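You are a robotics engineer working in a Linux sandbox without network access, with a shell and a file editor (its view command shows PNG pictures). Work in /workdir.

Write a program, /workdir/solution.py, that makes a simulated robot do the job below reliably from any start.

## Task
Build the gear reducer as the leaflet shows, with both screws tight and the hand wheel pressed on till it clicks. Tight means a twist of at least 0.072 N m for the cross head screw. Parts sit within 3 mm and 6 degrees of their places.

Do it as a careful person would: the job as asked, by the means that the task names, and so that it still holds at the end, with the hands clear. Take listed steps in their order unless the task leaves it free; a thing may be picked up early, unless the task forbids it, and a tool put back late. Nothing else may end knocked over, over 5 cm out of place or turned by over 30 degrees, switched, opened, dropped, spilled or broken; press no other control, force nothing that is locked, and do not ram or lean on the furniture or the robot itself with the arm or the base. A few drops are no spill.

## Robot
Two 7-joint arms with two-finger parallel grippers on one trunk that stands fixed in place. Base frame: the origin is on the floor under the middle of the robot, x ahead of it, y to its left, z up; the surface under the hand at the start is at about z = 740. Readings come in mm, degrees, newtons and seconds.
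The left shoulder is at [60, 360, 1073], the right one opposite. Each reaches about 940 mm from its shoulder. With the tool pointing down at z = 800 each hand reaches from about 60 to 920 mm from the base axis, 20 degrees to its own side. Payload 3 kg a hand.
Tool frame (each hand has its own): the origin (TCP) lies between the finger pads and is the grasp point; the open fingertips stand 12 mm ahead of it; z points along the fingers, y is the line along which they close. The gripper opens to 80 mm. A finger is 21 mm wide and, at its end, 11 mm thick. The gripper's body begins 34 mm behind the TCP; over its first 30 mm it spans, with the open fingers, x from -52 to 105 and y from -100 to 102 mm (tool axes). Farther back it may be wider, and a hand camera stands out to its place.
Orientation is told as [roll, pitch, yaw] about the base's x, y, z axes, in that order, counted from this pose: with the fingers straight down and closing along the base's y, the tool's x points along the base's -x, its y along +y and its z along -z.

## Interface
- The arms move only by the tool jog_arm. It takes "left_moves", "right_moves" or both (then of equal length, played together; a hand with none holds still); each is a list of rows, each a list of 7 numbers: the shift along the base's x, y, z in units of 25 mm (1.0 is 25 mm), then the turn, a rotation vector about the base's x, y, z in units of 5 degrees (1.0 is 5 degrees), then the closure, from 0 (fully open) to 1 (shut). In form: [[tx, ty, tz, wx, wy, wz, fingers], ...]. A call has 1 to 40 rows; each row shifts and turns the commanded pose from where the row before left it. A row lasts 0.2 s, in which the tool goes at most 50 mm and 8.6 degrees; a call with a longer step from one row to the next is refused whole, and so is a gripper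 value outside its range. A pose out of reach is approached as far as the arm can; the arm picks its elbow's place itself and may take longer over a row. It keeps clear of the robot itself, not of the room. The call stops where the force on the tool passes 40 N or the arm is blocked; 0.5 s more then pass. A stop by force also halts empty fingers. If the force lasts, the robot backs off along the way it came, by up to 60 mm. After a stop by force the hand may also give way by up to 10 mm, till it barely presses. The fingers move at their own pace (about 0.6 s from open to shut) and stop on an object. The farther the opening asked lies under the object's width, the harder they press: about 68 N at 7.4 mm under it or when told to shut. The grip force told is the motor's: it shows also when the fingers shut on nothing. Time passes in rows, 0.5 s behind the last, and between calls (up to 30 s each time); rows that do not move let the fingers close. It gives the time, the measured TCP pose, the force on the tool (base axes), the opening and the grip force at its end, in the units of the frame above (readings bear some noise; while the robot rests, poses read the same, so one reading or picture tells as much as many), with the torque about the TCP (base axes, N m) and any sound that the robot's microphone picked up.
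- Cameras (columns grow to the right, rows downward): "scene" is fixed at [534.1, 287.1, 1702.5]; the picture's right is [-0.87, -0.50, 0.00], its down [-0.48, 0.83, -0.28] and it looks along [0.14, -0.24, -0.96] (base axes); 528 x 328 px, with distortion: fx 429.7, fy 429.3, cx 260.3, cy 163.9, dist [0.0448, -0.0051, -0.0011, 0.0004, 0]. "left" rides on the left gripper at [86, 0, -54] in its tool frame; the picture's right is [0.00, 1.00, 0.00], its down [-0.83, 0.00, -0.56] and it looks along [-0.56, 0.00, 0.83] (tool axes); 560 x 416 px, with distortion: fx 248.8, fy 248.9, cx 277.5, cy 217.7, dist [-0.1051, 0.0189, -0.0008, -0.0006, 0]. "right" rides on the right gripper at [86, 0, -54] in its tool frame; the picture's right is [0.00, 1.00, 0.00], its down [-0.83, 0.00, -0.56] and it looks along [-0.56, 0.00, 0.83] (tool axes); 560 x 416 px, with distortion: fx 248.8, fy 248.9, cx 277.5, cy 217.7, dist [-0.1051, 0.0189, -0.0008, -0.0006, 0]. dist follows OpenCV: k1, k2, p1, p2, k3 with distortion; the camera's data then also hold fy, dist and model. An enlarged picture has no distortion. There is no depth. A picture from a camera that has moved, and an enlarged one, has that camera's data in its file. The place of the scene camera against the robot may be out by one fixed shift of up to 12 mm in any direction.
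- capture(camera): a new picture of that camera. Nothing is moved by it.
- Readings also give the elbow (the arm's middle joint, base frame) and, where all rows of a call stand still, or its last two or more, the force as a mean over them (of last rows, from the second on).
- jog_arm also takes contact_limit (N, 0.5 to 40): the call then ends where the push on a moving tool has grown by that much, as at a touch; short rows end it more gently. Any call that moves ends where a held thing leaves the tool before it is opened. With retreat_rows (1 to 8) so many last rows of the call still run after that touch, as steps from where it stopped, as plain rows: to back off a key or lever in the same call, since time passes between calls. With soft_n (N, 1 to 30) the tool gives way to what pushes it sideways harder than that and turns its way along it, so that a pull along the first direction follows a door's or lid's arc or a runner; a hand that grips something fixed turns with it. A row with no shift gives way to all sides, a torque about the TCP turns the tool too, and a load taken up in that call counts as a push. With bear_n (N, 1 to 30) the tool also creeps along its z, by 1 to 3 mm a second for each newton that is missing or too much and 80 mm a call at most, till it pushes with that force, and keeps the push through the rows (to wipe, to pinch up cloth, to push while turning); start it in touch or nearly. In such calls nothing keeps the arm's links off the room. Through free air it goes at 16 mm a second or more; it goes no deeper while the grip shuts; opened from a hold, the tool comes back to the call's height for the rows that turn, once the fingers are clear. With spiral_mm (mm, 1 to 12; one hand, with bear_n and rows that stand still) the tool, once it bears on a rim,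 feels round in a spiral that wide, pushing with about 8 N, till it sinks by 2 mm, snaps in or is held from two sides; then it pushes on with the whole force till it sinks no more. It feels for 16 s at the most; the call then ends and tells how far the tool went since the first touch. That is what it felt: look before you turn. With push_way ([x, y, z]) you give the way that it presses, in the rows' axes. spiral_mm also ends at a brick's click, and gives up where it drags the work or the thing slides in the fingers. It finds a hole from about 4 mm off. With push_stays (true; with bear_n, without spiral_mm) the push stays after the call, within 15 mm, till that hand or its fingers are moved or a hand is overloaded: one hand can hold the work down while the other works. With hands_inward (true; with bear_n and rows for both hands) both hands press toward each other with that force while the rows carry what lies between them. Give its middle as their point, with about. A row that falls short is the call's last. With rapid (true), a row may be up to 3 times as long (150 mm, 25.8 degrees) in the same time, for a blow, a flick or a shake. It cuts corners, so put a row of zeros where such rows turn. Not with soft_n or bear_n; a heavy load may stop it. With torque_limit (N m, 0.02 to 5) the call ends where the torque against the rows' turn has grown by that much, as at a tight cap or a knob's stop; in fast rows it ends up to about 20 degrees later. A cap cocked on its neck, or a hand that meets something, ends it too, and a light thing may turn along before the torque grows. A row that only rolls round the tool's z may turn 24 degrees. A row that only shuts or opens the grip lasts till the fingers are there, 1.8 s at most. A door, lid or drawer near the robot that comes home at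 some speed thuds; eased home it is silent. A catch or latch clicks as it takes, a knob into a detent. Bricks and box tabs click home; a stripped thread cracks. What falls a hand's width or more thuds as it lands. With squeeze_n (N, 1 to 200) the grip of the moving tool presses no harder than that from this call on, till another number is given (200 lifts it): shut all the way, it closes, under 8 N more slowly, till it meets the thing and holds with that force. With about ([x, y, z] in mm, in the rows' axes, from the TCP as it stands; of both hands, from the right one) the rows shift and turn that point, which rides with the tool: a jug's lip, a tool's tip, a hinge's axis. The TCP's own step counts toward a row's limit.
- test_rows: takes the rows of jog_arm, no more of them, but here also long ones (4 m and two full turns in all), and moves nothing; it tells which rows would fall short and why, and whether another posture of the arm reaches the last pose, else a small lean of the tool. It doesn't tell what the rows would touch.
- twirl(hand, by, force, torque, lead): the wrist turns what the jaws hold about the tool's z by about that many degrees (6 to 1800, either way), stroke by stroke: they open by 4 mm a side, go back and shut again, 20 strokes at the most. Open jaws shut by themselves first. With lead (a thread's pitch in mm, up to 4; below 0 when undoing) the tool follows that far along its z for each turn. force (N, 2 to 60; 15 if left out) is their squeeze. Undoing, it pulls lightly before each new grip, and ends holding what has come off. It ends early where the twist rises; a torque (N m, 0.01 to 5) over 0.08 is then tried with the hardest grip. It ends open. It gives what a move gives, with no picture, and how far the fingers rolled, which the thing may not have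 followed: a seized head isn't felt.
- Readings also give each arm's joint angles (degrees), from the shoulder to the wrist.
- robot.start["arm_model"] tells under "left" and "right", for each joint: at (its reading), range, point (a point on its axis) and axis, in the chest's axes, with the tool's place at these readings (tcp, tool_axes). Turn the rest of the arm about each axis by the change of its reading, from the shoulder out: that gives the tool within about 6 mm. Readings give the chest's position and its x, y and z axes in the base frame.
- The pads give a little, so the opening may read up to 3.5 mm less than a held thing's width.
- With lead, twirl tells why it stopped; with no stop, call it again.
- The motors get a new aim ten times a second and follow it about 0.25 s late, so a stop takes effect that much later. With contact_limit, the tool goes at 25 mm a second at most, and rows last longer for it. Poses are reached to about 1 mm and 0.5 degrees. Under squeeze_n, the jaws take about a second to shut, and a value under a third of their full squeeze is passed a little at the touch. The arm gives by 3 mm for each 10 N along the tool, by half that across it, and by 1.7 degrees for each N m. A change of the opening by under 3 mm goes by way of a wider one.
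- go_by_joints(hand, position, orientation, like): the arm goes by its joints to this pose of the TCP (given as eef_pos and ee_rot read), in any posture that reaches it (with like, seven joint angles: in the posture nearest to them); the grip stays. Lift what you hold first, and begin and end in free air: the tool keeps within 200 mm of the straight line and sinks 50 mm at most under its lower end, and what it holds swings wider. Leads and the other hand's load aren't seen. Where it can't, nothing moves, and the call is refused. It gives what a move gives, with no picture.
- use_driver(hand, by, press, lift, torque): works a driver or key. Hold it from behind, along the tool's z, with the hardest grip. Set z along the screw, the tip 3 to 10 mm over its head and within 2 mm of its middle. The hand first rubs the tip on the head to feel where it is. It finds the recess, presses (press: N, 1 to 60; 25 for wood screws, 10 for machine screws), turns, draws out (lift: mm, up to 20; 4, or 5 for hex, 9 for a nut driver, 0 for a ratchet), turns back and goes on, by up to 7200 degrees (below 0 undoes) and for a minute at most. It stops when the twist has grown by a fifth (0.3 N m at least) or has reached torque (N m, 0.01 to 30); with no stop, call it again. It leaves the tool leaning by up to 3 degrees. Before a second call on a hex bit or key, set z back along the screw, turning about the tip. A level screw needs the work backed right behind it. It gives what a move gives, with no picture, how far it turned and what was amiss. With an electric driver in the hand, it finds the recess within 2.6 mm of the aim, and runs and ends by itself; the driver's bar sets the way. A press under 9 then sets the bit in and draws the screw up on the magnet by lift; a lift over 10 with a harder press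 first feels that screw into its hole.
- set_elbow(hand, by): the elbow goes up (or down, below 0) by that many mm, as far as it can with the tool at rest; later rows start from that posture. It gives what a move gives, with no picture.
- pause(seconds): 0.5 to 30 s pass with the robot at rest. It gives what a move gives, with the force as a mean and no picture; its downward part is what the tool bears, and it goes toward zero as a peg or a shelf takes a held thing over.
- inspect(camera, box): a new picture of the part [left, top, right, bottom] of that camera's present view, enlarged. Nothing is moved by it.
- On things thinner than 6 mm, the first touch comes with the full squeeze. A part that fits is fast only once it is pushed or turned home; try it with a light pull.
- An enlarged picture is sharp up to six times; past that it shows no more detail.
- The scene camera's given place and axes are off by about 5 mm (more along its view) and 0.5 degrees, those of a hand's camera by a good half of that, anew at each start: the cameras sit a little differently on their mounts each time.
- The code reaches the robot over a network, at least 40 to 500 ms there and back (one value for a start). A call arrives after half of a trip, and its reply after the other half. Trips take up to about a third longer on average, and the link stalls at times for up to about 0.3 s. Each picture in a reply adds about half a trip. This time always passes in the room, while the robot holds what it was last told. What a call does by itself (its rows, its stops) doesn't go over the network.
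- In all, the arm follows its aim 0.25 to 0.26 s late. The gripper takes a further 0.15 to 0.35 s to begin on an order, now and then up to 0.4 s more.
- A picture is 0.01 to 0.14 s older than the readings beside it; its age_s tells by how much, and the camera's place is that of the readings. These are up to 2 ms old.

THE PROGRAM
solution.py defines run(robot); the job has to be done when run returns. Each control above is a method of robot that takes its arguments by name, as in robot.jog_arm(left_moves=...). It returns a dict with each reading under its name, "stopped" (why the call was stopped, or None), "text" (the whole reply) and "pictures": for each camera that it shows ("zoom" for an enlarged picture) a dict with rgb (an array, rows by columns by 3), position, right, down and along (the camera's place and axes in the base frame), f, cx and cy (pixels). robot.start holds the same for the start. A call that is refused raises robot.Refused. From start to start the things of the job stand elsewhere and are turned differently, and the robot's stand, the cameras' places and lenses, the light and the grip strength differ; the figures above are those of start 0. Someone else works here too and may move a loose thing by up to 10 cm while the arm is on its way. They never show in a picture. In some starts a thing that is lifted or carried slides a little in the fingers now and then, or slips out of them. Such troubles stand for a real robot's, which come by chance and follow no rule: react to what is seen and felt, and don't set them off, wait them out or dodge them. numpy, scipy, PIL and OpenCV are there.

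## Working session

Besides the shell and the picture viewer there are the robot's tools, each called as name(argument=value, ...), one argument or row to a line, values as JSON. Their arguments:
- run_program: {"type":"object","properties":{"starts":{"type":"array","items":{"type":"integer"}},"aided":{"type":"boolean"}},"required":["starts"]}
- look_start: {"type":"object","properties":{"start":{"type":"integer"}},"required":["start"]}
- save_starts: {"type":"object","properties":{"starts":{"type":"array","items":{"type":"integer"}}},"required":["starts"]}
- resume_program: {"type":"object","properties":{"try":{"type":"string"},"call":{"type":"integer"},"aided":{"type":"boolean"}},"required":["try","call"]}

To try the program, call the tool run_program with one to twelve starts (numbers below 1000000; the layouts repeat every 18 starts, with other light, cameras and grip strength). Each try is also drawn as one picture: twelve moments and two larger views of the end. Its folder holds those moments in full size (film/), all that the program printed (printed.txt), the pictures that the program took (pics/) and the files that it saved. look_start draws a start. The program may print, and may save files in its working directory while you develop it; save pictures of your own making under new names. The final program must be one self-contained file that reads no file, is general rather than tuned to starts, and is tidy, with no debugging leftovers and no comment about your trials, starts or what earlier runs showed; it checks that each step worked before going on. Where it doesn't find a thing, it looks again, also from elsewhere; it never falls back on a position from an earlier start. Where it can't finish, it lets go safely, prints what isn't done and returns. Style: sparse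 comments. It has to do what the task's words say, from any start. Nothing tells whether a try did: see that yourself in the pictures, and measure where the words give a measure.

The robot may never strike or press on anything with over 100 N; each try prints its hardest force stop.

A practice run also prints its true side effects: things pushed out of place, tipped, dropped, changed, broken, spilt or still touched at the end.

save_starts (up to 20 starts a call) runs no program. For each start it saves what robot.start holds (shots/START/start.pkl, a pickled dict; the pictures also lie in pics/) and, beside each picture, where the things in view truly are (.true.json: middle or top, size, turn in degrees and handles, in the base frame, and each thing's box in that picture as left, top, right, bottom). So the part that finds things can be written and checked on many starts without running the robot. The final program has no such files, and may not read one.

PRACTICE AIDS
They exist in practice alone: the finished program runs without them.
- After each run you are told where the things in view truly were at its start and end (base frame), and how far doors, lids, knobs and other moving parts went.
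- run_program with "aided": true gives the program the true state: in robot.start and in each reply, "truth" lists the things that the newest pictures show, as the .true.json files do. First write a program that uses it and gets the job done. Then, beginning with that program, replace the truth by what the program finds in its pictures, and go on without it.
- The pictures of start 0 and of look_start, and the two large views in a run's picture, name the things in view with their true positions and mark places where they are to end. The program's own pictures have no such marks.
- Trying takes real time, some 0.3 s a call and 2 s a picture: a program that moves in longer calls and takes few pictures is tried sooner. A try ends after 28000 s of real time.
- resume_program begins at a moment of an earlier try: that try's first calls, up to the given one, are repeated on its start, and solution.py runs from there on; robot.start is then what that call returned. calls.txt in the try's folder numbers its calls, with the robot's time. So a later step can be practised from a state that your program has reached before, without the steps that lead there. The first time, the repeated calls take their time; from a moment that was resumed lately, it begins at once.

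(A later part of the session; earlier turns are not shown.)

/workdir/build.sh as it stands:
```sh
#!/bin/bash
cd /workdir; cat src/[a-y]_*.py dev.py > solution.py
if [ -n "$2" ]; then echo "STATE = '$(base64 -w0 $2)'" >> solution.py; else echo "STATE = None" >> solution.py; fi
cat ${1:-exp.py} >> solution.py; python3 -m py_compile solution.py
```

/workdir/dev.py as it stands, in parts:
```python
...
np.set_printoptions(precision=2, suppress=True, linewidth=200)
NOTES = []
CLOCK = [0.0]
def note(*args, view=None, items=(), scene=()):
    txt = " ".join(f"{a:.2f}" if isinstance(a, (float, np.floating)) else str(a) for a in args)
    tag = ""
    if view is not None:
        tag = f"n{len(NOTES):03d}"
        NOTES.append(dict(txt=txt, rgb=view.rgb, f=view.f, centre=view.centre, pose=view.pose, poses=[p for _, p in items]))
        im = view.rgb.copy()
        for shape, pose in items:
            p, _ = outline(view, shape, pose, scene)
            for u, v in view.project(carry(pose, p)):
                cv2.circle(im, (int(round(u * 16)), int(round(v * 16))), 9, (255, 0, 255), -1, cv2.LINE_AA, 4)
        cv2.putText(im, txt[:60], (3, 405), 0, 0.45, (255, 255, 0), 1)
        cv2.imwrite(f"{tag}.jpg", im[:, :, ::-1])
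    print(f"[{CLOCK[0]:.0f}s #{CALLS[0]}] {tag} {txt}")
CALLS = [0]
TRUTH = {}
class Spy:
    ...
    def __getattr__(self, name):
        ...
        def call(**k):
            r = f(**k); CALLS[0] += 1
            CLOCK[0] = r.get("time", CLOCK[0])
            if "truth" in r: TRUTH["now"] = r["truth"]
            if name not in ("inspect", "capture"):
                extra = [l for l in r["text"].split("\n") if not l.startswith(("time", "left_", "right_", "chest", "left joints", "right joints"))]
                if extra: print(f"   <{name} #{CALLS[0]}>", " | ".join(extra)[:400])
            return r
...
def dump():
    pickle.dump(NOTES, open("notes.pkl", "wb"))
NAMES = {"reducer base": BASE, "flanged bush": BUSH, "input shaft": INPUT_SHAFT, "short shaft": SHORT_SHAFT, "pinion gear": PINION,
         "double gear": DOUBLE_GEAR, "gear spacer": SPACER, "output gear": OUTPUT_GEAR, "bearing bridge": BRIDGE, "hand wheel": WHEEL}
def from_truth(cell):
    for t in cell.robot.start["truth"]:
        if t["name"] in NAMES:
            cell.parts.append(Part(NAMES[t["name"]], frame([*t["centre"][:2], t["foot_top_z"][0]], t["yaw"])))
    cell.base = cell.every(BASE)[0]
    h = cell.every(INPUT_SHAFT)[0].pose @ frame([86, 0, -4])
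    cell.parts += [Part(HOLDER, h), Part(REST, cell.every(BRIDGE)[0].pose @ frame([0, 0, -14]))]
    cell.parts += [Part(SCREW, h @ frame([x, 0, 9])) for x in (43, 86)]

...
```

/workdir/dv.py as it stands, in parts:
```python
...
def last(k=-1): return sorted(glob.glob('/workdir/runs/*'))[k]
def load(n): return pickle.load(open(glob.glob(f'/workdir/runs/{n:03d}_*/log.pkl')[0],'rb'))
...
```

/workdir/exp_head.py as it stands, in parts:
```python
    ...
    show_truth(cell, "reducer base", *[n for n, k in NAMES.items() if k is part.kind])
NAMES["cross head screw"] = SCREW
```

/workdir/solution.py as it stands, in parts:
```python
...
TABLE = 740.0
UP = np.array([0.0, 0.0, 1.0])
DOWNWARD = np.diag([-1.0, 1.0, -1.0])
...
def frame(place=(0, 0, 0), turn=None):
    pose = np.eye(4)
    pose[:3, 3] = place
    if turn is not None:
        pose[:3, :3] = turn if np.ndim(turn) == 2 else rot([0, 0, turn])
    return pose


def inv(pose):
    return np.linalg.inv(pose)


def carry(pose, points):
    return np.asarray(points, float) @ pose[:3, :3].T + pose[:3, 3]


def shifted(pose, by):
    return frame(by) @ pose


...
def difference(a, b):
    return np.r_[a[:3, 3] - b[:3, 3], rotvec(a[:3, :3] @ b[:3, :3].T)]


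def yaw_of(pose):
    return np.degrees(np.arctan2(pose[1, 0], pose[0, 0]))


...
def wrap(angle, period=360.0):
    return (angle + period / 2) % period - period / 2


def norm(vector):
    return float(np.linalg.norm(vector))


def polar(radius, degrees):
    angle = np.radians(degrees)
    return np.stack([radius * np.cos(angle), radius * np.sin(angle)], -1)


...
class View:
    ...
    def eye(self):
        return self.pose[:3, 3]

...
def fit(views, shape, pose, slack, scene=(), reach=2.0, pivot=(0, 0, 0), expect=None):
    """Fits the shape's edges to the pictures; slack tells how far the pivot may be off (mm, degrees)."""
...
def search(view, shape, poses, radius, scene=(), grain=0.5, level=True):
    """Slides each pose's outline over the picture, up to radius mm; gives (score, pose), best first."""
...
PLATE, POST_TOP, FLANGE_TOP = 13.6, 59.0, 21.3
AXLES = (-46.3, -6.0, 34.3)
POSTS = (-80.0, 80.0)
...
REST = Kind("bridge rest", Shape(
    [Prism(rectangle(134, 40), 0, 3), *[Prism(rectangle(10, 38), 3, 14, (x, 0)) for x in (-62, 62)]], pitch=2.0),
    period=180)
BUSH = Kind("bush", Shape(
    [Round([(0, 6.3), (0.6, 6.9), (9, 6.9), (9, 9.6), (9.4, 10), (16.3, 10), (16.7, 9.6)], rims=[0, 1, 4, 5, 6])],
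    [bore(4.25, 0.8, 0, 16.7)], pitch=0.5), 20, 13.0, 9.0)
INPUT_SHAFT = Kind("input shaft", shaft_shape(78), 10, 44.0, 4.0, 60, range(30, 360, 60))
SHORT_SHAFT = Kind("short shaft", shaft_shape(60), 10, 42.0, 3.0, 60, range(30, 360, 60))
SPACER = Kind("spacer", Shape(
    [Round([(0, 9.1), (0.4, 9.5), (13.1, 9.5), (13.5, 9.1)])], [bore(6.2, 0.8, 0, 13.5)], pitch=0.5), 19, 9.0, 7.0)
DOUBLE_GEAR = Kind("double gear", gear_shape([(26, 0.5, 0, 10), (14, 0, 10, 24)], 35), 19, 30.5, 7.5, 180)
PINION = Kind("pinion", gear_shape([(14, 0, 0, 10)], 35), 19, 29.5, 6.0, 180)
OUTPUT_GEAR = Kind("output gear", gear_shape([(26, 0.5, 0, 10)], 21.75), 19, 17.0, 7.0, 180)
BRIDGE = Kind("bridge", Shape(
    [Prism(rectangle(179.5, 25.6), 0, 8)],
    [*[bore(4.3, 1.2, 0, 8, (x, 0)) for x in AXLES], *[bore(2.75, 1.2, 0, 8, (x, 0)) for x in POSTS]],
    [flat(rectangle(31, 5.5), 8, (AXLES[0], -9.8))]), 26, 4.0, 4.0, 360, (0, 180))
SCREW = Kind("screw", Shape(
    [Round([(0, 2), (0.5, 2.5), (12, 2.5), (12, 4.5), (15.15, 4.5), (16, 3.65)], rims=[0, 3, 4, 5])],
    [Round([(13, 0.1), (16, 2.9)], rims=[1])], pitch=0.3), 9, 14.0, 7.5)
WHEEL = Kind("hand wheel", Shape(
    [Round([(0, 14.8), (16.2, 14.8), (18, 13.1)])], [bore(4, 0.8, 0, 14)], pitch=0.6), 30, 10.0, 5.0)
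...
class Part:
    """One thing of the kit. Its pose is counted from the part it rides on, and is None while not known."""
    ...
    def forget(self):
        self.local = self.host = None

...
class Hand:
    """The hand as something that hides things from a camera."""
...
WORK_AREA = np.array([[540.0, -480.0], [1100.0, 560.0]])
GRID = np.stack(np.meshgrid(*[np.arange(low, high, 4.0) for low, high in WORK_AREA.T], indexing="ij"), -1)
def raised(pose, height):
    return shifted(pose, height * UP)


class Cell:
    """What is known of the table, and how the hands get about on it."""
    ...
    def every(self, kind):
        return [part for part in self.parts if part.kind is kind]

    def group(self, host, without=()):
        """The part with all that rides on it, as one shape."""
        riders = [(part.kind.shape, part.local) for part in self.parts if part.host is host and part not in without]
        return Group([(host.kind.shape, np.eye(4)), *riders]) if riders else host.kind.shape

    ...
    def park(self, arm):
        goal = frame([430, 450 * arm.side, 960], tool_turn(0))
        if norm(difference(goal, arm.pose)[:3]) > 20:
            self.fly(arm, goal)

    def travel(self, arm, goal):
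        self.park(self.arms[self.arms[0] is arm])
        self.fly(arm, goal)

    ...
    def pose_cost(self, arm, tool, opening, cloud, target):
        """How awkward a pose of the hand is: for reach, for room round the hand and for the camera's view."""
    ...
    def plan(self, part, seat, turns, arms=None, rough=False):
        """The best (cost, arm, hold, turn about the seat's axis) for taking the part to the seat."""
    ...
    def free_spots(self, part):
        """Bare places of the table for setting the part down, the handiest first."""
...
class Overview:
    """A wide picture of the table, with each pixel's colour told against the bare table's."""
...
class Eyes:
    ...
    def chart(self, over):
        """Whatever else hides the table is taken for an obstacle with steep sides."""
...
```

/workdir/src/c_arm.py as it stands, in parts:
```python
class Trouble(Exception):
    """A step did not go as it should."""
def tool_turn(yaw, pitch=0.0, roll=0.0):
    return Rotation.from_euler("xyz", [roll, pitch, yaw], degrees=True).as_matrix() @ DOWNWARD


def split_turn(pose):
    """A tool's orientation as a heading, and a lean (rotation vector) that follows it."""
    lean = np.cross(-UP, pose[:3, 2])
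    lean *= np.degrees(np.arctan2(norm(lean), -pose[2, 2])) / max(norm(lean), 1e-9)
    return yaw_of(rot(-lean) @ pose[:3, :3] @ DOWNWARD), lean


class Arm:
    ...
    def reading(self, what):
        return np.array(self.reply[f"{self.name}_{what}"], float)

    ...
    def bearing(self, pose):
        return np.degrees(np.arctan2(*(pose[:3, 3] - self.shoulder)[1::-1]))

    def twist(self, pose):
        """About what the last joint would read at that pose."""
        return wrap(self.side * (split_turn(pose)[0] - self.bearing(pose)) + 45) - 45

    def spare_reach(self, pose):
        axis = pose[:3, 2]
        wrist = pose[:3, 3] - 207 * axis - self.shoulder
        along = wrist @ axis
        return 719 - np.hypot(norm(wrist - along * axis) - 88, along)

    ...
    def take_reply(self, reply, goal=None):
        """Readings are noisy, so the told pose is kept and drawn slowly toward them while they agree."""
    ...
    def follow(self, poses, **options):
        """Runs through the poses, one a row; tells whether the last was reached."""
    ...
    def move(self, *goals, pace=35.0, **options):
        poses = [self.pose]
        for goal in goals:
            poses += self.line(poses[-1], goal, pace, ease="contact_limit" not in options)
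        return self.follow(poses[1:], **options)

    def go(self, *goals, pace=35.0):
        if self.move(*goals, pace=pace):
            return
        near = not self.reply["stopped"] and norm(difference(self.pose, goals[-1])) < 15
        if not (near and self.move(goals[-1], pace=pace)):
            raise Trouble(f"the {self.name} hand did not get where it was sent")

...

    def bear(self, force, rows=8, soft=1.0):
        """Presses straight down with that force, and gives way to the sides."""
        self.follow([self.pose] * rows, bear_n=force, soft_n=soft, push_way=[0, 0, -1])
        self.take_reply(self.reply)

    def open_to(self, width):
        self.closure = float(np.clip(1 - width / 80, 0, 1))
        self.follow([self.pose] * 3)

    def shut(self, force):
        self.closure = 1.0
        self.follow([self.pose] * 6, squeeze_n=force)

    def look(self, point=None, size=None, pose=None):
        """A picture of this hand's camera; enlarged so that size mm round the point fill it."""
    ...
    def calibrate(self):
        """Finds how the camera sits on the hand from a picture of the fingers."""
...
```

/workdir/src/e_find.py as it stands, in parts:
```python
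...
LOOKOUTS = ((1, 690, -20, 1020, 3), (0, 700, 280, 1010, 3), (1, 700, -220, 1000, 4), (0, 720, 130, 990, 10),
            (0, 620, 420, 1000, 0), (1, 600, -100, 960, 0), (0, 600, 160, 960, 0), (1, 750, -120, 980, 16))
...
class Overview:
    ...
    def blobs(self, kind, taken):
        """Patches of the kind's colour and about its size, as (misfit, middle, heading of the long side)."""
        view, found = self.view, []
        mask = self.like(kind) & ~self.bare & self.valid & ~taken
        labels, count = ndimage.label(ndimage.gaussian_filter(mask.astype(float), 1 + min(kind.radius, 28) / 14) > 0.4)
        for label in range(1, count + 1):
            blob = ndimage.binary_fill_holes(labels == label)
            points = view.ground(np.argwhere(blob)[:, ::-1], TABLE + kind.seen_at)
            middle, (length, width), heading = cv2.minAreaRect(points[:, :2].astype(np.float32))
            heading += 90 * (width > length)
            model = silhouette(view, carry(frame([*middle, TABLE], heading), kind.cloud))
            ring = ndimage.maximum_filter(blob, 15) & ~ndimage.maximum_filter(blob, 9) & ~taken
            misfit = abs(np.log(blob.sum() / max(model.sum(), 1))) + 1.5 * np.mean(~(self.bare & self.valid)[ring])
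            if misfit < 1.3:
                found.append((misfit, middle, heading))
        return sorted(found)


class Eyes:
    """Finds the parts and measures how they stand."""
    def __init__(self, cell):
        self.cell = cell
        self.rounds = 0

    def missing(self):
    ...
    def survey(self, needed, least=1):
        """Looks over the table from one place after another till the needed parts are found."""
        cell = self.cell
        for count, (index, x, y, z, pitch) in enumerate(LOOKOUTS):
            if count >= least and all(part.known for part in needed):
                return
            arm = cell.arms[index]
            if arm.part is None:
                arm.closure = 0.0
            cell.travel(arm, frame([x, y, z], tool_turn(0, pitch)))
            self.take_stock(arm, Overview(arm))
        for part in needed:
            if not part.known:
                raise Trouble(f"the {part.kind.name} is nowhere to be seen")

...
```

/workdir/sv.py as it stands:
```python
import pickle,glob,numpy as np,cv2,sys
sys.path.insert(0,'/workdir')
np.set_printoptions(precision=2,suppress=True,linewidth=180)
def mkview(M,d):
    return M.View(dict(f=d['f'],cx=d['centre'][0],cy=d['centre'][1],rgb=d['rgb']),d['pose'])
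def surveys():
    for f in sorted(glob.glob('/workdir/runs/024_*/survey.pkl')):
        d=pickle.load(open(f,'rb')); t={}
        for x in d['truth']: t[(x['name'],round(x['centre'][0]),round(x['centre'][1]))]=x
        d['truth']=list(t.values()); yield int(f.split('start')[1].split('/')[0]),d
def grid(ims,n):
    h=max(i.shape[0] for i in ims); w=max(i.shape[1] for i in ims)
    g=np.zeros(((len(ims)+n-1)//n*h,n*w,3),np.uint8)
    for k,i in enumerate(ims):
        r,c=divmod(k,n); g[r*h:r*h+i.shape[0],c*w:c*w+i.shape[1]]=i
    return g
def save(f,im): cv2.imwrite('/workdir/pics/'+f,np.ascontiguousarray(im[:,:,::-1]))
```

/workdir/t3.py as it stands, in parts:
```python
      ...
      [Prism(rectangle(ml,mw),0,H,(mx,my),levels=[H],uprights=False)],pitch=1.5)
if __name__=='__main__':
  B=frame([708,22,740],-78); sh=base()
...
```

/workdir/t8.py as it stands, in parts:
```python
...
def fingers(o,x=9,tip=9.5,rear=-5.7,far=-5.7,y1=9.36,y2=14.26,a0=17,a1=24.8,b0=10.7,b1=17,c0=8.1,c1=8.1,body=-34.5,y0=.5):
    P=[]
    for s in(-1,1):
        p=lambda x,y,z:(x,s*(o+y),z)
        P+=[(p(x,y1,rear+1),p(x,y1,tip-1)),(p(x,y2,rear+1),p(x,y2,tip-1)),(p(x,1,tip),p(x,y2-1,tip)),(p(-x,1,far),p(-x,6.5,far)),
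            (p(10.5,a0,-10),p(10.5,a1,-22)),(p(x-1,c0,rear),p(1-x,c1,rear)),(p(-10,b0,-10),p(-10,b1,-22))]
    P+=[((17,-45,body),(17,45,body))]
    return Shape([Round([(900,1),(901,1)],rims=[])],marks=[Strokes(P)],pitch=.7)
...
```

```bash
cd /workdir && python3 - <<'E'
p='/workdir/src/e_find.py'; s=open(p).read()
s=s.replace('''        labels, count = ndimage.label(ndimage.gaussian_filter(mask.astype(float), 1 + min(kind.radius, 28) / 14) > 0.4)
        for label in range(1, count + 1):
            blob = ndimage.binary_fill_holes(labels == label)
''','''        labels, _ = ndimage.label(ndimage.gaussian_filter(mask.astype(float), 1 + min(kind.radius, 28) / 14) > 0.4)
        large = np.flatnonzero(np.bincount(labels.ravel()) > kind.size ** 2 / 50)
        for label in np.setdiff1d(large, [0, *labels[ndimage.binary_dilation(~self.valid, iterations=2)]]):
            blob = ndimage.binary_fill_holes(labels == label)
''')
s=s.replace('''        cell = self.cell
        for count, (index, x, y, z, pitch) in enumerate(LOOKOUTS):
            if count >= least and all(part.known for part in needed):
                return
''','''        cell = self.cell
        for arm in cell.arms:
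            if arm.pose[2, 3] < 920:
                arm.go(raised(arm.pose, 930 - arm.pose[2, 3]), pace=20)
        for count, (index, x, y, z, pitch) in enumerate(LOOKOUTS):
            if count >= least and all(part.known for part in needed):
                return
''')
s=s.replace('''        self.cell = cell
        self.rounds = 0
''','''        self.cell = cell
''')
s+='''
    def locate(self, arm, part):
        """Looks closely at a part that stands about where it is believed to, and corrects its pose."""
        kind = part.kind
        view = arm.look(part.middle, min(kind.size, 150) + 14)
        scene = self.cell.scene(arm, part.middle, [part])
        score, pose = search(view, kind.shape, [part.pose @ frame(turn=turn) for turn in kind.turns], 10, scene)[0]
        found = fit([view], kind.shape, pose, [5, 5, 0.3, 0.2, 0.2, 4], scene, 1.5, kind.middle)
        note("locate", kind.name, score, found.support, difference(found.pose, part.pose), view=view, items=[(kind.shape, found.pose)], scene=scene)
        if found.support < 0.5:
            part.forget()
            raise Trouble(f"the {kind.name} is not where it was")
        part.pose = found.pose

    def in_hand(self, arm):
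        """Looks how the part sits in the fingers."""
        kind, pose = arm.part.kind, inv(arm.hold)
        view = arm.look(carry(pose, kind.middle), min(kind.size, 110) + 8, np.eye(4))
        scene = [(Hand(arm.opening), np.eye(4))]
        score, guess = search(view, kind.shape, [pose], 6, scene, level=False)[0]
        found = fit([view], kind.shape, guess, [1.5, 0.5, 1.5, 3, 4, 3], scene, 1.5, kind.grip, expect=pose)
        note("in hand", kind.name, score, found.support, difference(found.pose @ frame(kind.grip), pose @ frame(kind.grip)), view=view, items=[(kind.shape, found.pose)], scene=scene)
        if found.support < 0.5:
            raise Trouble(f"the {kind.name} does not sit in the fingers as it should")
        arm.hold = inv(found.pose)

    def sight(self, arm, spot, without=()):
        """Measures the base near a spot of its own frame; gives the picture and the base's pose in it."""
        cell, base = self.cell, self.cell.base
        view = arm.look(carry(base.pose, spot), 100)
        shape = cell.group(base, without)
        scene = cell.scene(arm, carry(base.pose, spot), [base, *[part for part in cell.parts
                                                                 if part.host is base and part not in without]])
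        score, pose = search(view, shape, [base.pose], 7, scene)[0]
        found = fit([view], shape, pose, [3, 3, 1, 0.3, 0.3, 1], scene, 1.5)
        note("base", score, found.support, difference(found.pose, base.pose), view=view, items=[(shape, found.pose)], scene=scene)
        if found.support < 0.45:
            base.forget()
            raise Trouble("the base is not where it was")
        level = frame(turn=yaw_of(found.pose))
        base.pose = shifted(level, carry(found.pose, spot) - carry(level, spot))
        return view, found.pose

    def gauge(self, arm, gear):
        """Measures how a built-in gear is turned."""
        kind = gear.kind
        view = arm.look(gear.middle, kind.size + 6)
        scene = self.cell.scene(arm, gear.middle, [gear])
        poses = [gear.pose @ frame(turn=turn) for turn in np.arange(-6, 6.1, 1.5)]
        score, pose = search(view, kind.shape, poses, 2.5, scene)[0]
        found = fit([view], kind.shape, pose, [2, 2, 1, 0.5, 0.5, 4], scene, 1.0, kind.middle)
        note("gauge", kind.name, score, found.support, difference(found.pose, gear.pose), view=view, items=[(kind.shape, found.pose)], scene=scene)
        if found.support > 0.4:
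            gear.local = gear.local @ frame(turn=difference(found.pose, gear.pose)[5])

    def lift_of(self, arm, part, most):
        """How far a built-in part stands over its seat; None if it isn't there."""
        kind = part.kind
        view, base = self.sight(arm, carry(part.local, kind.middle), [part])
        seat, scene = base @ part.local, self.cell.scene(arm, part.middle, [part])
        score, pose = search(view, kind.shape, [raised(seat, h) for h in np.arange(0, most, 1.5)], 0.5, scene)[0]
        lift = pose[2, 3] - seat[2, 3]
        found = fit([view], kind.shape, pose, [0.15, 0.15, 3, 0.5, 0.5, 3], scene, 1.0, expect=raised(seat, lift))
        note("lift", kind.name, score, found.support, lift, difference(found.pose, seat), view=view, items=[(kind.shape, found.pose)], scene=scene)
        return found.pose[2, 3] - seat[2, 3] if found.support > 0.35 else None
'''
open(p,'w').write(s)

p='/workdir/src/c_arm.py'; s=open(p).read()
a=s.index('    def bear(self'); b=s.index('    def open_to')
s=s[:a]+'''    def bear(self, force, rows=8, wiggle=0.0):
        """Presses straight down with that force and gives way to the sides; the held part may be wiggled."""
        part = self.pose @ inv(self.hold)
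        turns = wiggle * np.sin(np.arange(1, rows + 1) * 4 * np.pi / rows)
        self.follow([part @ frame(turn=turn) @ self.hold for turn in turns], bear_n=force, soft_n=1,
                    push_way=[0, 0, -1])
        self.take_reply(self.reply)
        if not self.loaded:
            raise Trouble(f"the {self.part.kind.name} slipped out of the fingers")
        return self.reading("force")[2]

'''+s[b:]
open(p,'w').write(s)
E
cat > src/f_job.py <<'E'


# ---------------------------------------------------------------- the job

ANY_TURN = range(0, 360, 10)
HEX_TURNS = range(0, 360, 60)
SCREW_TORQUE = 0.15


class Seat:
    """Where a part belongs on the base: the ways it may be turned, and how far it travels once it has entered."""

    def __init__(self, local, turns, entry, mesh=None):
        self.local, self.turns, self.entry, self.mesh = local, turns, entry, mesh


class Job:
    def __init__(self, robot):
        self.robot = robot
        self.cell = Cell(robot)
        self.eyes = Eyes(self.cell)
        self.base = self.cell.base

    def steps(self):
        cell = self.cell
        shafts = [*cell.every(INPUT_SHAFT), *cell.every(SHORT_SHAFT)]
        (double,), (pinion,), (output,) = map(cell.every, (DOUBLE_GEAR, PINION, OUTPUT_GEAR))
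        yield "finding the parts", self.prepare
        for x, bush in zip(AXLES, cell.every(BUSH)):
            yield "a bush", lambda: self.build_in(bush, Seat(frame([x, 0, PLATE - 9]), ANY_TURN, 9))
        for x, shaft in zip(AXLES, shafts):
            yield f"the {shaft.kind.name}", lambda: self.build_in(
                shaft, Seat(frame([x, 0, FLANGE_TOP - 12]), ANY_TURN, 12))
        yield "the spacer", lambda: self.build_in(
            *cell.every(SPACER), Seat(frame([AXLES[2], 0, FLANGE_TOP]), ANY_TURN, 48))
        yield "the double gear", lambda: self.build_in(double, Seat(raised(shafts[1].local, 12), HEX_TURNS, 48))
        yield "the pinion", lambda: self.build_in(
            pinion, Seat(raised(shafts[0].local, 12), HEX_TURNS, 66, (double, (26, 0.5), (14, 0))))
        yield "the output gear", lambda: self.build_in(
            output, Seat(raised(shafts[2].local, 25.5), HEX_TURNS, 35, (double, (14, 0), (26, 0.5))))
        yield "the bridge", lambda: self.build_in(*cell.every(BRIDGE), Seat(frame([0, 0, POST_TOP]), [0], 29))
        for x, screw in zip(POSTS, cell.every(SCREW)):
            yield "a screw", lambda: self.build_in(screw, Seat(frame([x, 0, POST_TOP + 0.5]), ANY_TURN, 7.5))
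            yield "tightening a screw", lambda: self.persist(lambda attempt: self.tighten(screw))
        yield "the hand wheel", lambda: self.build_in(
            *cell.every(WHEEL), Seat(raised(frame([AXLES[0], 0, FLANGE_TOP - 12]), 64), ANY_TURN, 14))

    def prepare(self):
        for arm in self.cell.arms:
            arm.open_to(48)
            if not arm.calibrate():
                arm.go(frame([600, 300 * arm.side, 1000], tool_turn(0, 10)))
                arm.calibrate()
        self.eyes.survey(list(self.cell.parts), least=2)

    def persist(self, action, attempts=8):
        """Repeats an action after each mishap, from the state in which that left things."""
        for attempt in range(attempts):
            try:
                return action(attempt)
            except (Trouble, self.robot.Refused) as trouble:
                if attempt == attempts - 1:
                    raise
                print(f"Trying again: {trouble}.")
                for arm in self.cell.arms:
                    if arm.part is not None and not arm.loaded:
                        arm.part = None

    def build_in(self, part, seat):
        def action(attempt):
            arm = next((arm for arm in self.cell.arms if arm.part is part), None)
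            needed = [self.base] if arm else [self.base, part]
            if not all(thing.known for thing in needed):
                self.eyes.survey(needed)
            arm = arm or self.fetch(part, seat)
            local = self.insert(arm, seat, attempt)
            self.let_go(arm, local, self.base)
            lift = self.eyes.lift_of(arm, part, seat.entry)
            show_truth(self.cell, "reducer base", *[n for n, k in NAMES.items() if k is part.kind], last=part)
            if lift is None:
                part.forget()
                raise Trouble(f"the {part.kind.name} is not seen in its place")
            if lift > 2.5:
                part.local = raised(part.local, lift)
                raise Trouble(f"the {part.kind.name} stands too high")

        self.persist(action)

    def fetch(self, part, seat):
        """Takes the part up; if no hold suits both ends of its way, it is first set down somewhere handier."""
        cell = self.cell
        if cell.plan(part, self.base.pose @ seat.local, seat.turns)[0] > 30:
            spots = cell.free_spots(part)
            turns = [yaw_of(part.pose) + turn for turn in (0, -20, 20)]
            plans = [cell.plan(part, spot, turns, rough=True)[0] for spot in spots]
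            if min(plans, default=np.inf) < np.inf:
                spot = spots[np.argmin(plans)]
                self.set_down(self.pick(part, spot, turns, rough=True), [spot], turns)
        return self.pick(part, self.base.pose @ seat.local, seat.turns)

    def pick(self, part, goal, turns, rough=False):
        cell, kind = self.cell, part.kind
        arm = None
        for closely in (True, False):
            cost, arm, hold, _ = cell.plan(part, goal, turns, arm and [arm], rough)
            if arm is None:
                raise Trouble(f"there is no way to take the {kind.name} to its place")
            arm.closure = 1 - (kind.width + 14) / 80
            cell.travel(arm, raised(part.pose @ hold, 45))
            if closely:
                self.eyes.locate(arm, part)
        tool = part.pose @ hold
        note("pick", kind.name, arm.name, cost, split_turn(tool), arm.spare_reach(tool), hold[:3, 3])
        arm.go(raised(tool, 16), pace=20)
        if not arm.move(tool, pace=5, contact_limit=6):
            arm.move(raised(arm.pose, 30), pace=10)
            raise Trouble(f"the hand met something on its way to the {kind.name}")
        arm.shut(40)
        note("gripped", arm.opening, arm.reading("force"))
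        if not -4.5 < arm.opening - kind.width < 3:
            arm.open_to(max(arm.opening, kind.width) + 8)
            arm.move(raised(arm.pose, 30), pace=10)
            raise Trouble(f"the fingers missed the {kind.name}")
        part.forget()
        arm.part, arm.hold = part, hold
        arm.go(raised(arm.pose, 22), pace=10)
        return arm

    def best_turn(self, arm, goal, turns):
        """The turn about the goal's axis at which the hand can best bring the held part there."""
        kind, cloud = arm.part.kind, self.cell.cloud(goal[:3, 3], 190)
        tools = [goal @ frame(turn=turn) @ arm.hold for turn in turns]
        costs = [self.cell.pose_cost(arm, tool, kind.width + 6, cloud, carry(goal, kind.middle))
                 + abs(arm.twist(tool) - arm.twist(arm.pose)) / 200 for tool in tools]
        return frame(turn=turns[np.argmin(costs)]) if min(costs) < np.inf else None

    def set_down(self, arm, spots, turns=ANY_TURN):
        for spot in spots:
            turn = self.best_turn(arm, spot, turns)
            if turn is not None:
                self.cell.travel(arm, raised(spot @ turn @ arm.hold, 8))
                for _ in range(4):
                    if arm.bear(3) > 1.5:
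                        break
                landed = arm.pose @ inv(arm.hold)
                return self.let_go(arm, frame([*landed[:2, 3], TABLE], yaw_of(landed)))
        raise Trouble(f"there is no room to set the {arm.part.kind.name} down")

    def let_go(self, arm, local, host=None):
        part = arm.part
        arm.open_to(part.kind.width + 6)
        part.local, part.host, arm.part = local, host, None
        arm.move(raised(arm.pose, 6), raised(arm.pose, 45), pace=15)

    def insert(self, arm, seat, attempt):
        """Brings the held part home; gives its pose on the base."""
        cell, eyes, base, kind = self.cell, self.eyes, self.base, arm.part.kind
        turn = self.best_turn(arm, base.pose @ seat.local, seat.turns)
        if turn is None:
            self.set_down(arm, cell.free_spots(arm.part))
            raise Trouble(f"the {kind.name} can't be brought home with this hold")
        local = seat.local @ turn
        # The bridge would hide the base from straight over it.
        aside = frame([0, 50 * (kind is BRIDGE), 0])
        cell.travel(arm, raised(base.pose @ aside @ local @ arm.hold, seat.entry + 10))
        eyes.in_hand(arm)
        eyes.sight(arm, local[:3, 3] + min(seat.entry, 20) * UP)
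        if seat.mesh:
            eyes.gauge(arm, seat.mesh[0])
        goal = shifted(base.pose @ local @ arm.hold, [*polar(0.8 * (attempt > 1), 137 * attempt), 0])
        if kind is BRIDGE:
            arm.go(raised(goal, seat.entry + 10), pace=15)
        arm.go(raised(goal, seat.entry + 1.5), pace=4)
        if seat.mesh and self.sink(arm, goal, 16):
            swung = local @ frame(turn=self.mesh_swing(local, *seat.mesh))
            arm.move(arm.pose @ inv(local @ arm.hold) @ swung @ arm.hold, pace=4)
        if not self.sink(arm, goal) or (kind is WHEEL and not self.click(arm)):
            arm.move(raised(arm.pose, 8), pace=4)
            raise Trouble(f"the {kind.name} did not go home")
        landed = inv(base.pose) @ arm.pose @ inv(arm.hold)
        return frame(local[:3, 3], yaw_of(local if kind is BRIDGE else landed))

    @staticmethod
    def mesh_swing(local, mate, mate_teeth, own_teeth):
        """How far a gear has to turn so that its teeth stand over the gaps of its mate."""
        way = np.degrees(np.arctan2(*(local - mate.local)[1::-1, 3]))
        shares = [(heading - yaw_of(pose)) * count / 360 - phase for heading, pose, (count, phase)
                  in ((way, mate.local, mate_teeth), (way + 180, local, own_teeth))]
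        return wrap(sum(shares) - 0.5, 1) * 360 / own_teeth[0]

    def sink(self, arm, goal, stop=0.0):
        """Lets the part slide down under a light push, to its seat or to that height over it."""
        def short():
            return arm.pose[2, 3] - goal[2, 3] - stop

        def glide():
            if stop:
                arm.move(raised(arm.pose, -short()), pace=4, contact_limit=6, soft_n=1)
            return stop and short() < 2

        if glide():
            return True
        for push, wiggle in ((5, 0), (6, 70), (10, 70)):
            for _ in range(6):
                felt = arm.bear(push, 8 if stop else 8 + int(max(0, short()) / 3), wiggle / max(arm.part.kind.radius, 14))
                note("bear", push, difference(arm.pose, goal), arm.reading("force"))
                if felt > 0.6 * push or (stop and short() < 10):
                    break
            if short() < 2.2 or (felt < 0.6 * push and glide()):
                break
        if push > 6:
            arm.bear(2, 5)
        return short() < 2.5

    def click(self, arm):
        arm.heard = ""
        for push in (14, 22, 32):
            arm.bear(push)
            note("press", push, arm.heard, arm.reading("force"))
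            if arm.heard:
                break
        arm.bear(2)
        return bool(arm.heard)

    def tighten(self, screw):
        """Turns a screw in with the fingers till it takes the torque."""
        cell, base = self.cell, self.base
        if not base.known:
            self.eyes.survey([base])
        x = screw.local[0, 3]
        screw.local = frame([x, 0, POST_TOP - 4])
        tips = frame([x, 0, POST_TOP + 8 + 12])
        arm = max(cell.arms, key=lambda arm: min(arm.spare_reach(frame(screw.middle, DOWNWARD)), 60) + arm.pose[0, 3] / 100)

        def tool(gap):
            place = raised(base.pose @ tips, gap)
            return frame(place[:3, 3], tool_turn(arm.bearing(place)))

        arm.closure = 1 - 17 / 80
        cell.travel(arm, tool(30))
        self.eyes.sight(arm, tips[:3, 3] - 12 * UP, [screw])
        arm.go(tool(10), pace=10)
        turned = 0
        for by, gap in [(1080, 3.8)] + [(360, 2.0)] * 6:
            arm.go(frame(tool(gap)[:3, 3], arm.pose[:3, :3]), pace=3)
            arm.take_reply(self.robot.twirl(hand=arm.name, by=by, force=20, torque=SCREW_TORQUE, lead=0.8))
            note("twirled", difference(arm.pose, tool(0)), arm.opening, arm.reply["stopped"])
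            tight = "rose" in arm.reply["text"] or "too hard" in arm.reply["text"]
            arm.closure = 1 - 17 / 80
            if tight:
                break
        arm.move(raised(arm.pose, 6), raised(arm.pose, 35), pace=15)
        lift = self.eyes.lift_of(arm, screw, 5)
        show_truth(self.cell, "reducer base", "cross head screw", last=screw)
        if not tight or lift is None or lift > 1.2:
            raise Trouble("the screw is not tight")

    def finish(self):
        """Sets down whatever is held, and takes both hands away from the work."""
        for arm in self.cell.arms:
            for action in (lambda: arm.loaded and self.set_down(arm, self.cell.free_spots(arm.part)),
                           lambda: self.cell.park(arm)):
                try:
                    action()
                except (Trouble, self.robot.Refused) as trouble:
                    print(f"While clearing away: {trouble}.")


def run(robot):
    job = Job(robot)
    steps = job.steps()
    for name, step in steps:
        note("=====", name)
        try:
            step()
        except (Trouble, robot.Refused) as trouble:
            print(f"Stopped: {trouble}. Not done: {', '.join([name, *[name for name, _ in steps]])}.")
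            break
    else:
        print("The reducer is built.")
    job.finish()
E
python3 - <<'E'
p='/workdir/dev.py'; s=open(p).read()
s=s[:s.index('def from_truth')]
s=s.replace('''    print(f"[{CLOCK[0]:.0f}s #{CALLS[0]}] {tag} {txt}")''','''    log(f"[{CLOCK[0]:.0f}s #{CALLS[0]}] {tag} {txt}")''')
s=s.replace('if extra: print(','if extra: log(')
s=s.replace('NOTES = []','''NOTES = []
def log(*a):
    with open("log.txt", "a") as f: f.write(" ".join(map(str, a)) + "\\n")
_print = print
def print(*a):
    _print(f"[{CLOCK[0]:.0f}s]", *a); log("!!!!!", *a)''')
s+='''NAMES["cross head screw"] = SCREW
def show_truth(cell, *names, last=None):
    for t in TRUTH.get("now", []):
        if t["name"] in names and (t["name"] == "reducer base" or norm(np.subtract(t["centre"], last.middle)[:2]) < 15):
            log("      truth", t["name"], t["centre"], "foot/top", t["foot_top_z"], "yaw", t["yaw"], "tilt", t["tilt"])
_run = run
def run(robot):
    try:
        _run(Spy(robot))
    finally:
        dump()
'''
open(p,'w').write(s)
E
./build.sh exp0.py && grep -n "def bear" -A12 solution.py | head -20
```

```text
561:    def bearing(self, pose):
562-        return np.degrees(np.arctan2(*(pose[:3, 3] - self.shoulder)[1::-1]))
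563-
564-    def twist(self, pose):
565-        """About what the last joint would read at that pose."""
566-        return wrap(self.side * (split_turn(pose)[0] - self.bearing(pose)) + 45) - 45
567-
568-    def spare_reach(self, pose):
569-        axis = pose[:3, 2]
570-        wrist = pose[:3, 3] - 207 * axis - self.shoulder
571-        along = wrist @ axis
572-        return 719 - np.hypot(norm(wrist - along * axis) - 88, along)
573-
--
633:    def bear(self, force, rows=8, wiggle=0.0):
634-        """Presses straight down with that force and gives way to the sides; the held part may be wiggled."""
635-        part = self.pose @ inv(self.hold)
636-        turns = wiggle * np.sin(np.arange(1, rows + 1) * 4 * np.pi / rows)
637-        self.follow([part @ frame(turn=turn) @ self.hold for turn in turns], bear_n=force, soft_n=1,
638-                    push_way=[0, 0, -1])
```

```bash
cd /workdir && cat > t13.py <<'E'
from sv import *
import solution as M
from solution import *
import time
class FA:
    loaded=False; part=None
    def __init__(s,vd): s.v=mkview(M,vd); s.pose=vd['tool']; s.opening=vd['opening']
    def look(s,*a): return s.v
class R: start=pickle.load(open('/workdir/shots/0/start.pkl','rb')); Refused=KeyError
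def setup(d,ks=(3,0)):
    job=Job(R); c=job.cell
    for t in d['truth']:
        K=NAMES.get(t['name']); P=frame([*t['centre'][:2],t['foot_top_z'][0]],t['yaw'])
        if K is INPUT_SHAFT: c.holder.local=P@frame([86,0,-4])
        if K is BRIDGE: c.parts.append(Part(REST,raised(P,-14)))
        for p in c.every(K):
            if p.local is None: p.local=P; break
    for k in ks: job.eyes.chart(Overview(FA(d['views'][k])))
    return job
if __name__=='__main__':
  ims=[]
  for s,d in surveys():
    job=setup(d); c=job.cell
    im=np.zeros(GRID.shape,'u1')[...,:1].repeat(3,2); im[c.floor_plan==0]=60; im[c.floor_plan>0]=160; im[c.floor_plan<0]=(200,0,0)
    for p in c.parts:
        ij=np.rint((carry(p.pose,p.kind.cloud)[:,:2]-WORK_AREA[0])/4).astype(int); im[ij[:,0],ij[:,1]]=(0,0,255)
    ij=np.rint((c.clutter[:,:2]-WORK_AREA[0])/4).astype(int); im[ij[:,0],ij[:,1],1]=255
    ims.append(cv2.resize(im[::-1,::-1],None,fx=2,fy=2,interpolation=0))
    out=[]; t0=time.time()
    def build_in(part,seat):
        cost,arm,hold,turn=c.plan(part,c.base.pose@seat.local,seat.turns); tag=''
        if cost>30:
            spots=c.free_spots(part); turns=[yaw_of(part.pose)+t for t in (0,-20,20)]
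            pl=[c.plan(part,sp,turns,rough=True) for sp in spots]; i=int(np.argmin([p[0] for p in pl])); tag=f'(direct {cost:.0f}; relay {spots[i][:2,3]})'
            cost,arm,hold,turn=pl[i]
        if arm is None: out.append(f'{part.kind.name} NONE'); turn=0
        elif cost>9: out.append(f'{part.kind.name} {cost:.0f} {arm.name[0]} lean {split_turn(part.pose@hold)[1][:2].round()} off {hold[0,3]:.0f} {tag}')
        part.host,part.local=c.base,seat.local@frame(turn=turn)
    job.build_in=build_in; job.persist=lambda a:0; job.prepare=lambda:0
    for n,st in job.steps(): st()
    M._print(s,s%18,f'{time.time()-t0:.0f}s','; '.join(out))
  save('s.png',grid(ims,3))
E
time python3 t13.py
```

```text
110 2 38s bush 17 l lean [ -0. -24.] off -0 ; bush 12 l lean [-2. -8.] off 0 ; spacer 15 r lean [  1. -16.] off -0 ; pinion 10 l lean [ 0. -0.] off 0 ; bridge NONE; screw 12 l lean [ 0. -0.] off 0 ; screw 18 l lean [ 0. -0.] off 0 
111 3 34s bush 14 l lean [ 7. -4.] off 1 ; spacer 15 r lean [  4. -16.] off 1 ; pinion 10 l lean [ 0. -0.] off 0 ; bridge 22 l lean [-16.  -1.] off -21 ; screw 12 l lean [ 0. -0.] off 0 ; screw 18 l lean [ 0. -0.] off 0 
112 4 47s bush 13 l lean [-11.  12.] off -2 ; spacer 16 r lean [16. -2.] off 2 ; pinion 10 r lean [ 0. -0.] off 0 ; bridge NONE; screw 12 l lean [ 0. -0.] off 0 ; screw 18 l lean [ 0. -0.] off 0 
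113 5 34s bush 12 l lean [0. 8.] off -0 ; short shaft 9 l lean [ 2. 24.] off 0 ; spacer 16 r lean [  6. -15.] off 1 ; pinion 10 l lean [ 0. -0.] off 0 ; bridge 14 l lean [ 0. -0.] off -20 ; screw 12 l lean [ 0. -0.] off 0 ; screw 19 l lean [ 0. -0.] off 0 
114 6 39s bush 13 l lean [-5.  7.] off -1 ; input shaft 10 r lean [-14.  19.] off -1 ; short shaft 10 l lean [ 9. 22.] off 0 ; spacer 15 r lean [ -0. -16.] off -0 ; pinion 10 l lean [ 0. -0.] off 0 ; bridge 10 r lean [ 7. -4.] off 1 ; screw 13 l lean [ 0. -0.] off 0 ; screw 18 l lean [ 0. -0.] off 0 
115 7 42s bush 12 l lean [4. 7.] off 1 ; spacer 16 r lean [  3. -16.] off 1 ; pinion 10 l lean [ 0. -0.] off 0 ; bridge NONE; screw 15 l lean [ 8. 39.] off 2 (direct inf; relay [660. 260.])
116 8 30s bush 17 l lean [ -0. -24.] off 2 ; spacer 15 r lean [  2. -16.] off 1 ; pinion 10 l lean [ 0. -0.] off 0 ; bridge 9 r lean [ 0. -0.] off 0 ; screw 12 l lean [ 0. -0.] off 0 ; screw 18 l lean [ 0. -0.] off 0 
117 9 34s bush 13 l lean [-1.  8.] off -0 ; bush 10 l lean [ 1. -8.] off 1 ; spacer 16 r lean [ -3. -16.] off -1 ; pinion 10 r lean [ 0. -0.] off 0 ; bridge 13 l lean [-7. -3.] off -1 ; screw 12 l lean [ 0. -0.] off 0 ; screw 18 l lean [ 0. -0.] off 0 
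118 10 35s bush 14 l lean [ 12. -11.] off 2 ; spacer 15 r lean [  3. -16.] off 1 ; pinion 10 l lean [ 0. -0.] off 0 ; bridge NONE; screw 14 l lean [ 0. -0.] off 0 ; screw 20 l lean [ 0. -0.] off 0 
120 12 35s bush 12 l lean [2. 8.] off 1 ; input shaft 10 l lean [13. 20.] off 0 ; spacer 15 r lean [  3. -16.] off -1 ; pinion 10 l lean [ 0. -0.] off 0 ; bridge NONE; screw 12 l lean [ 0. -0.] off 0 ; screw 18 l lean [ 0. -0.] off 0 
122 14 35s bush 13 l lean [-5.  6.] off -1 ; input shaft 12 l lean [  8. -14.] off 1 ; short shaft 10 l lean [12. 21.] off 0 ; spacer 17 l lean [-15.  -6.] off -1 ; pinion 10 l lean [ 0. -0.] off 0 ; bridge NONE; screw 13 l lean [ 0. -0.] off 0 ; screw 18 l lean [ 0. -0.] off 0 
124 16 46s bush 12 l lean [6. 5.] off 0 ; spacer NONE; pinion 10 l lean [ 0. -0.] off 0 ; bridge NONE; screw 13 l lean [ 0. -0.] off 0 ; screw 12 l lean [ -5. -32.] off -2 (direct inf; relay [660. 240.])
real	7m50.069s
user	7m52.732s
sys	0m1.776s
```

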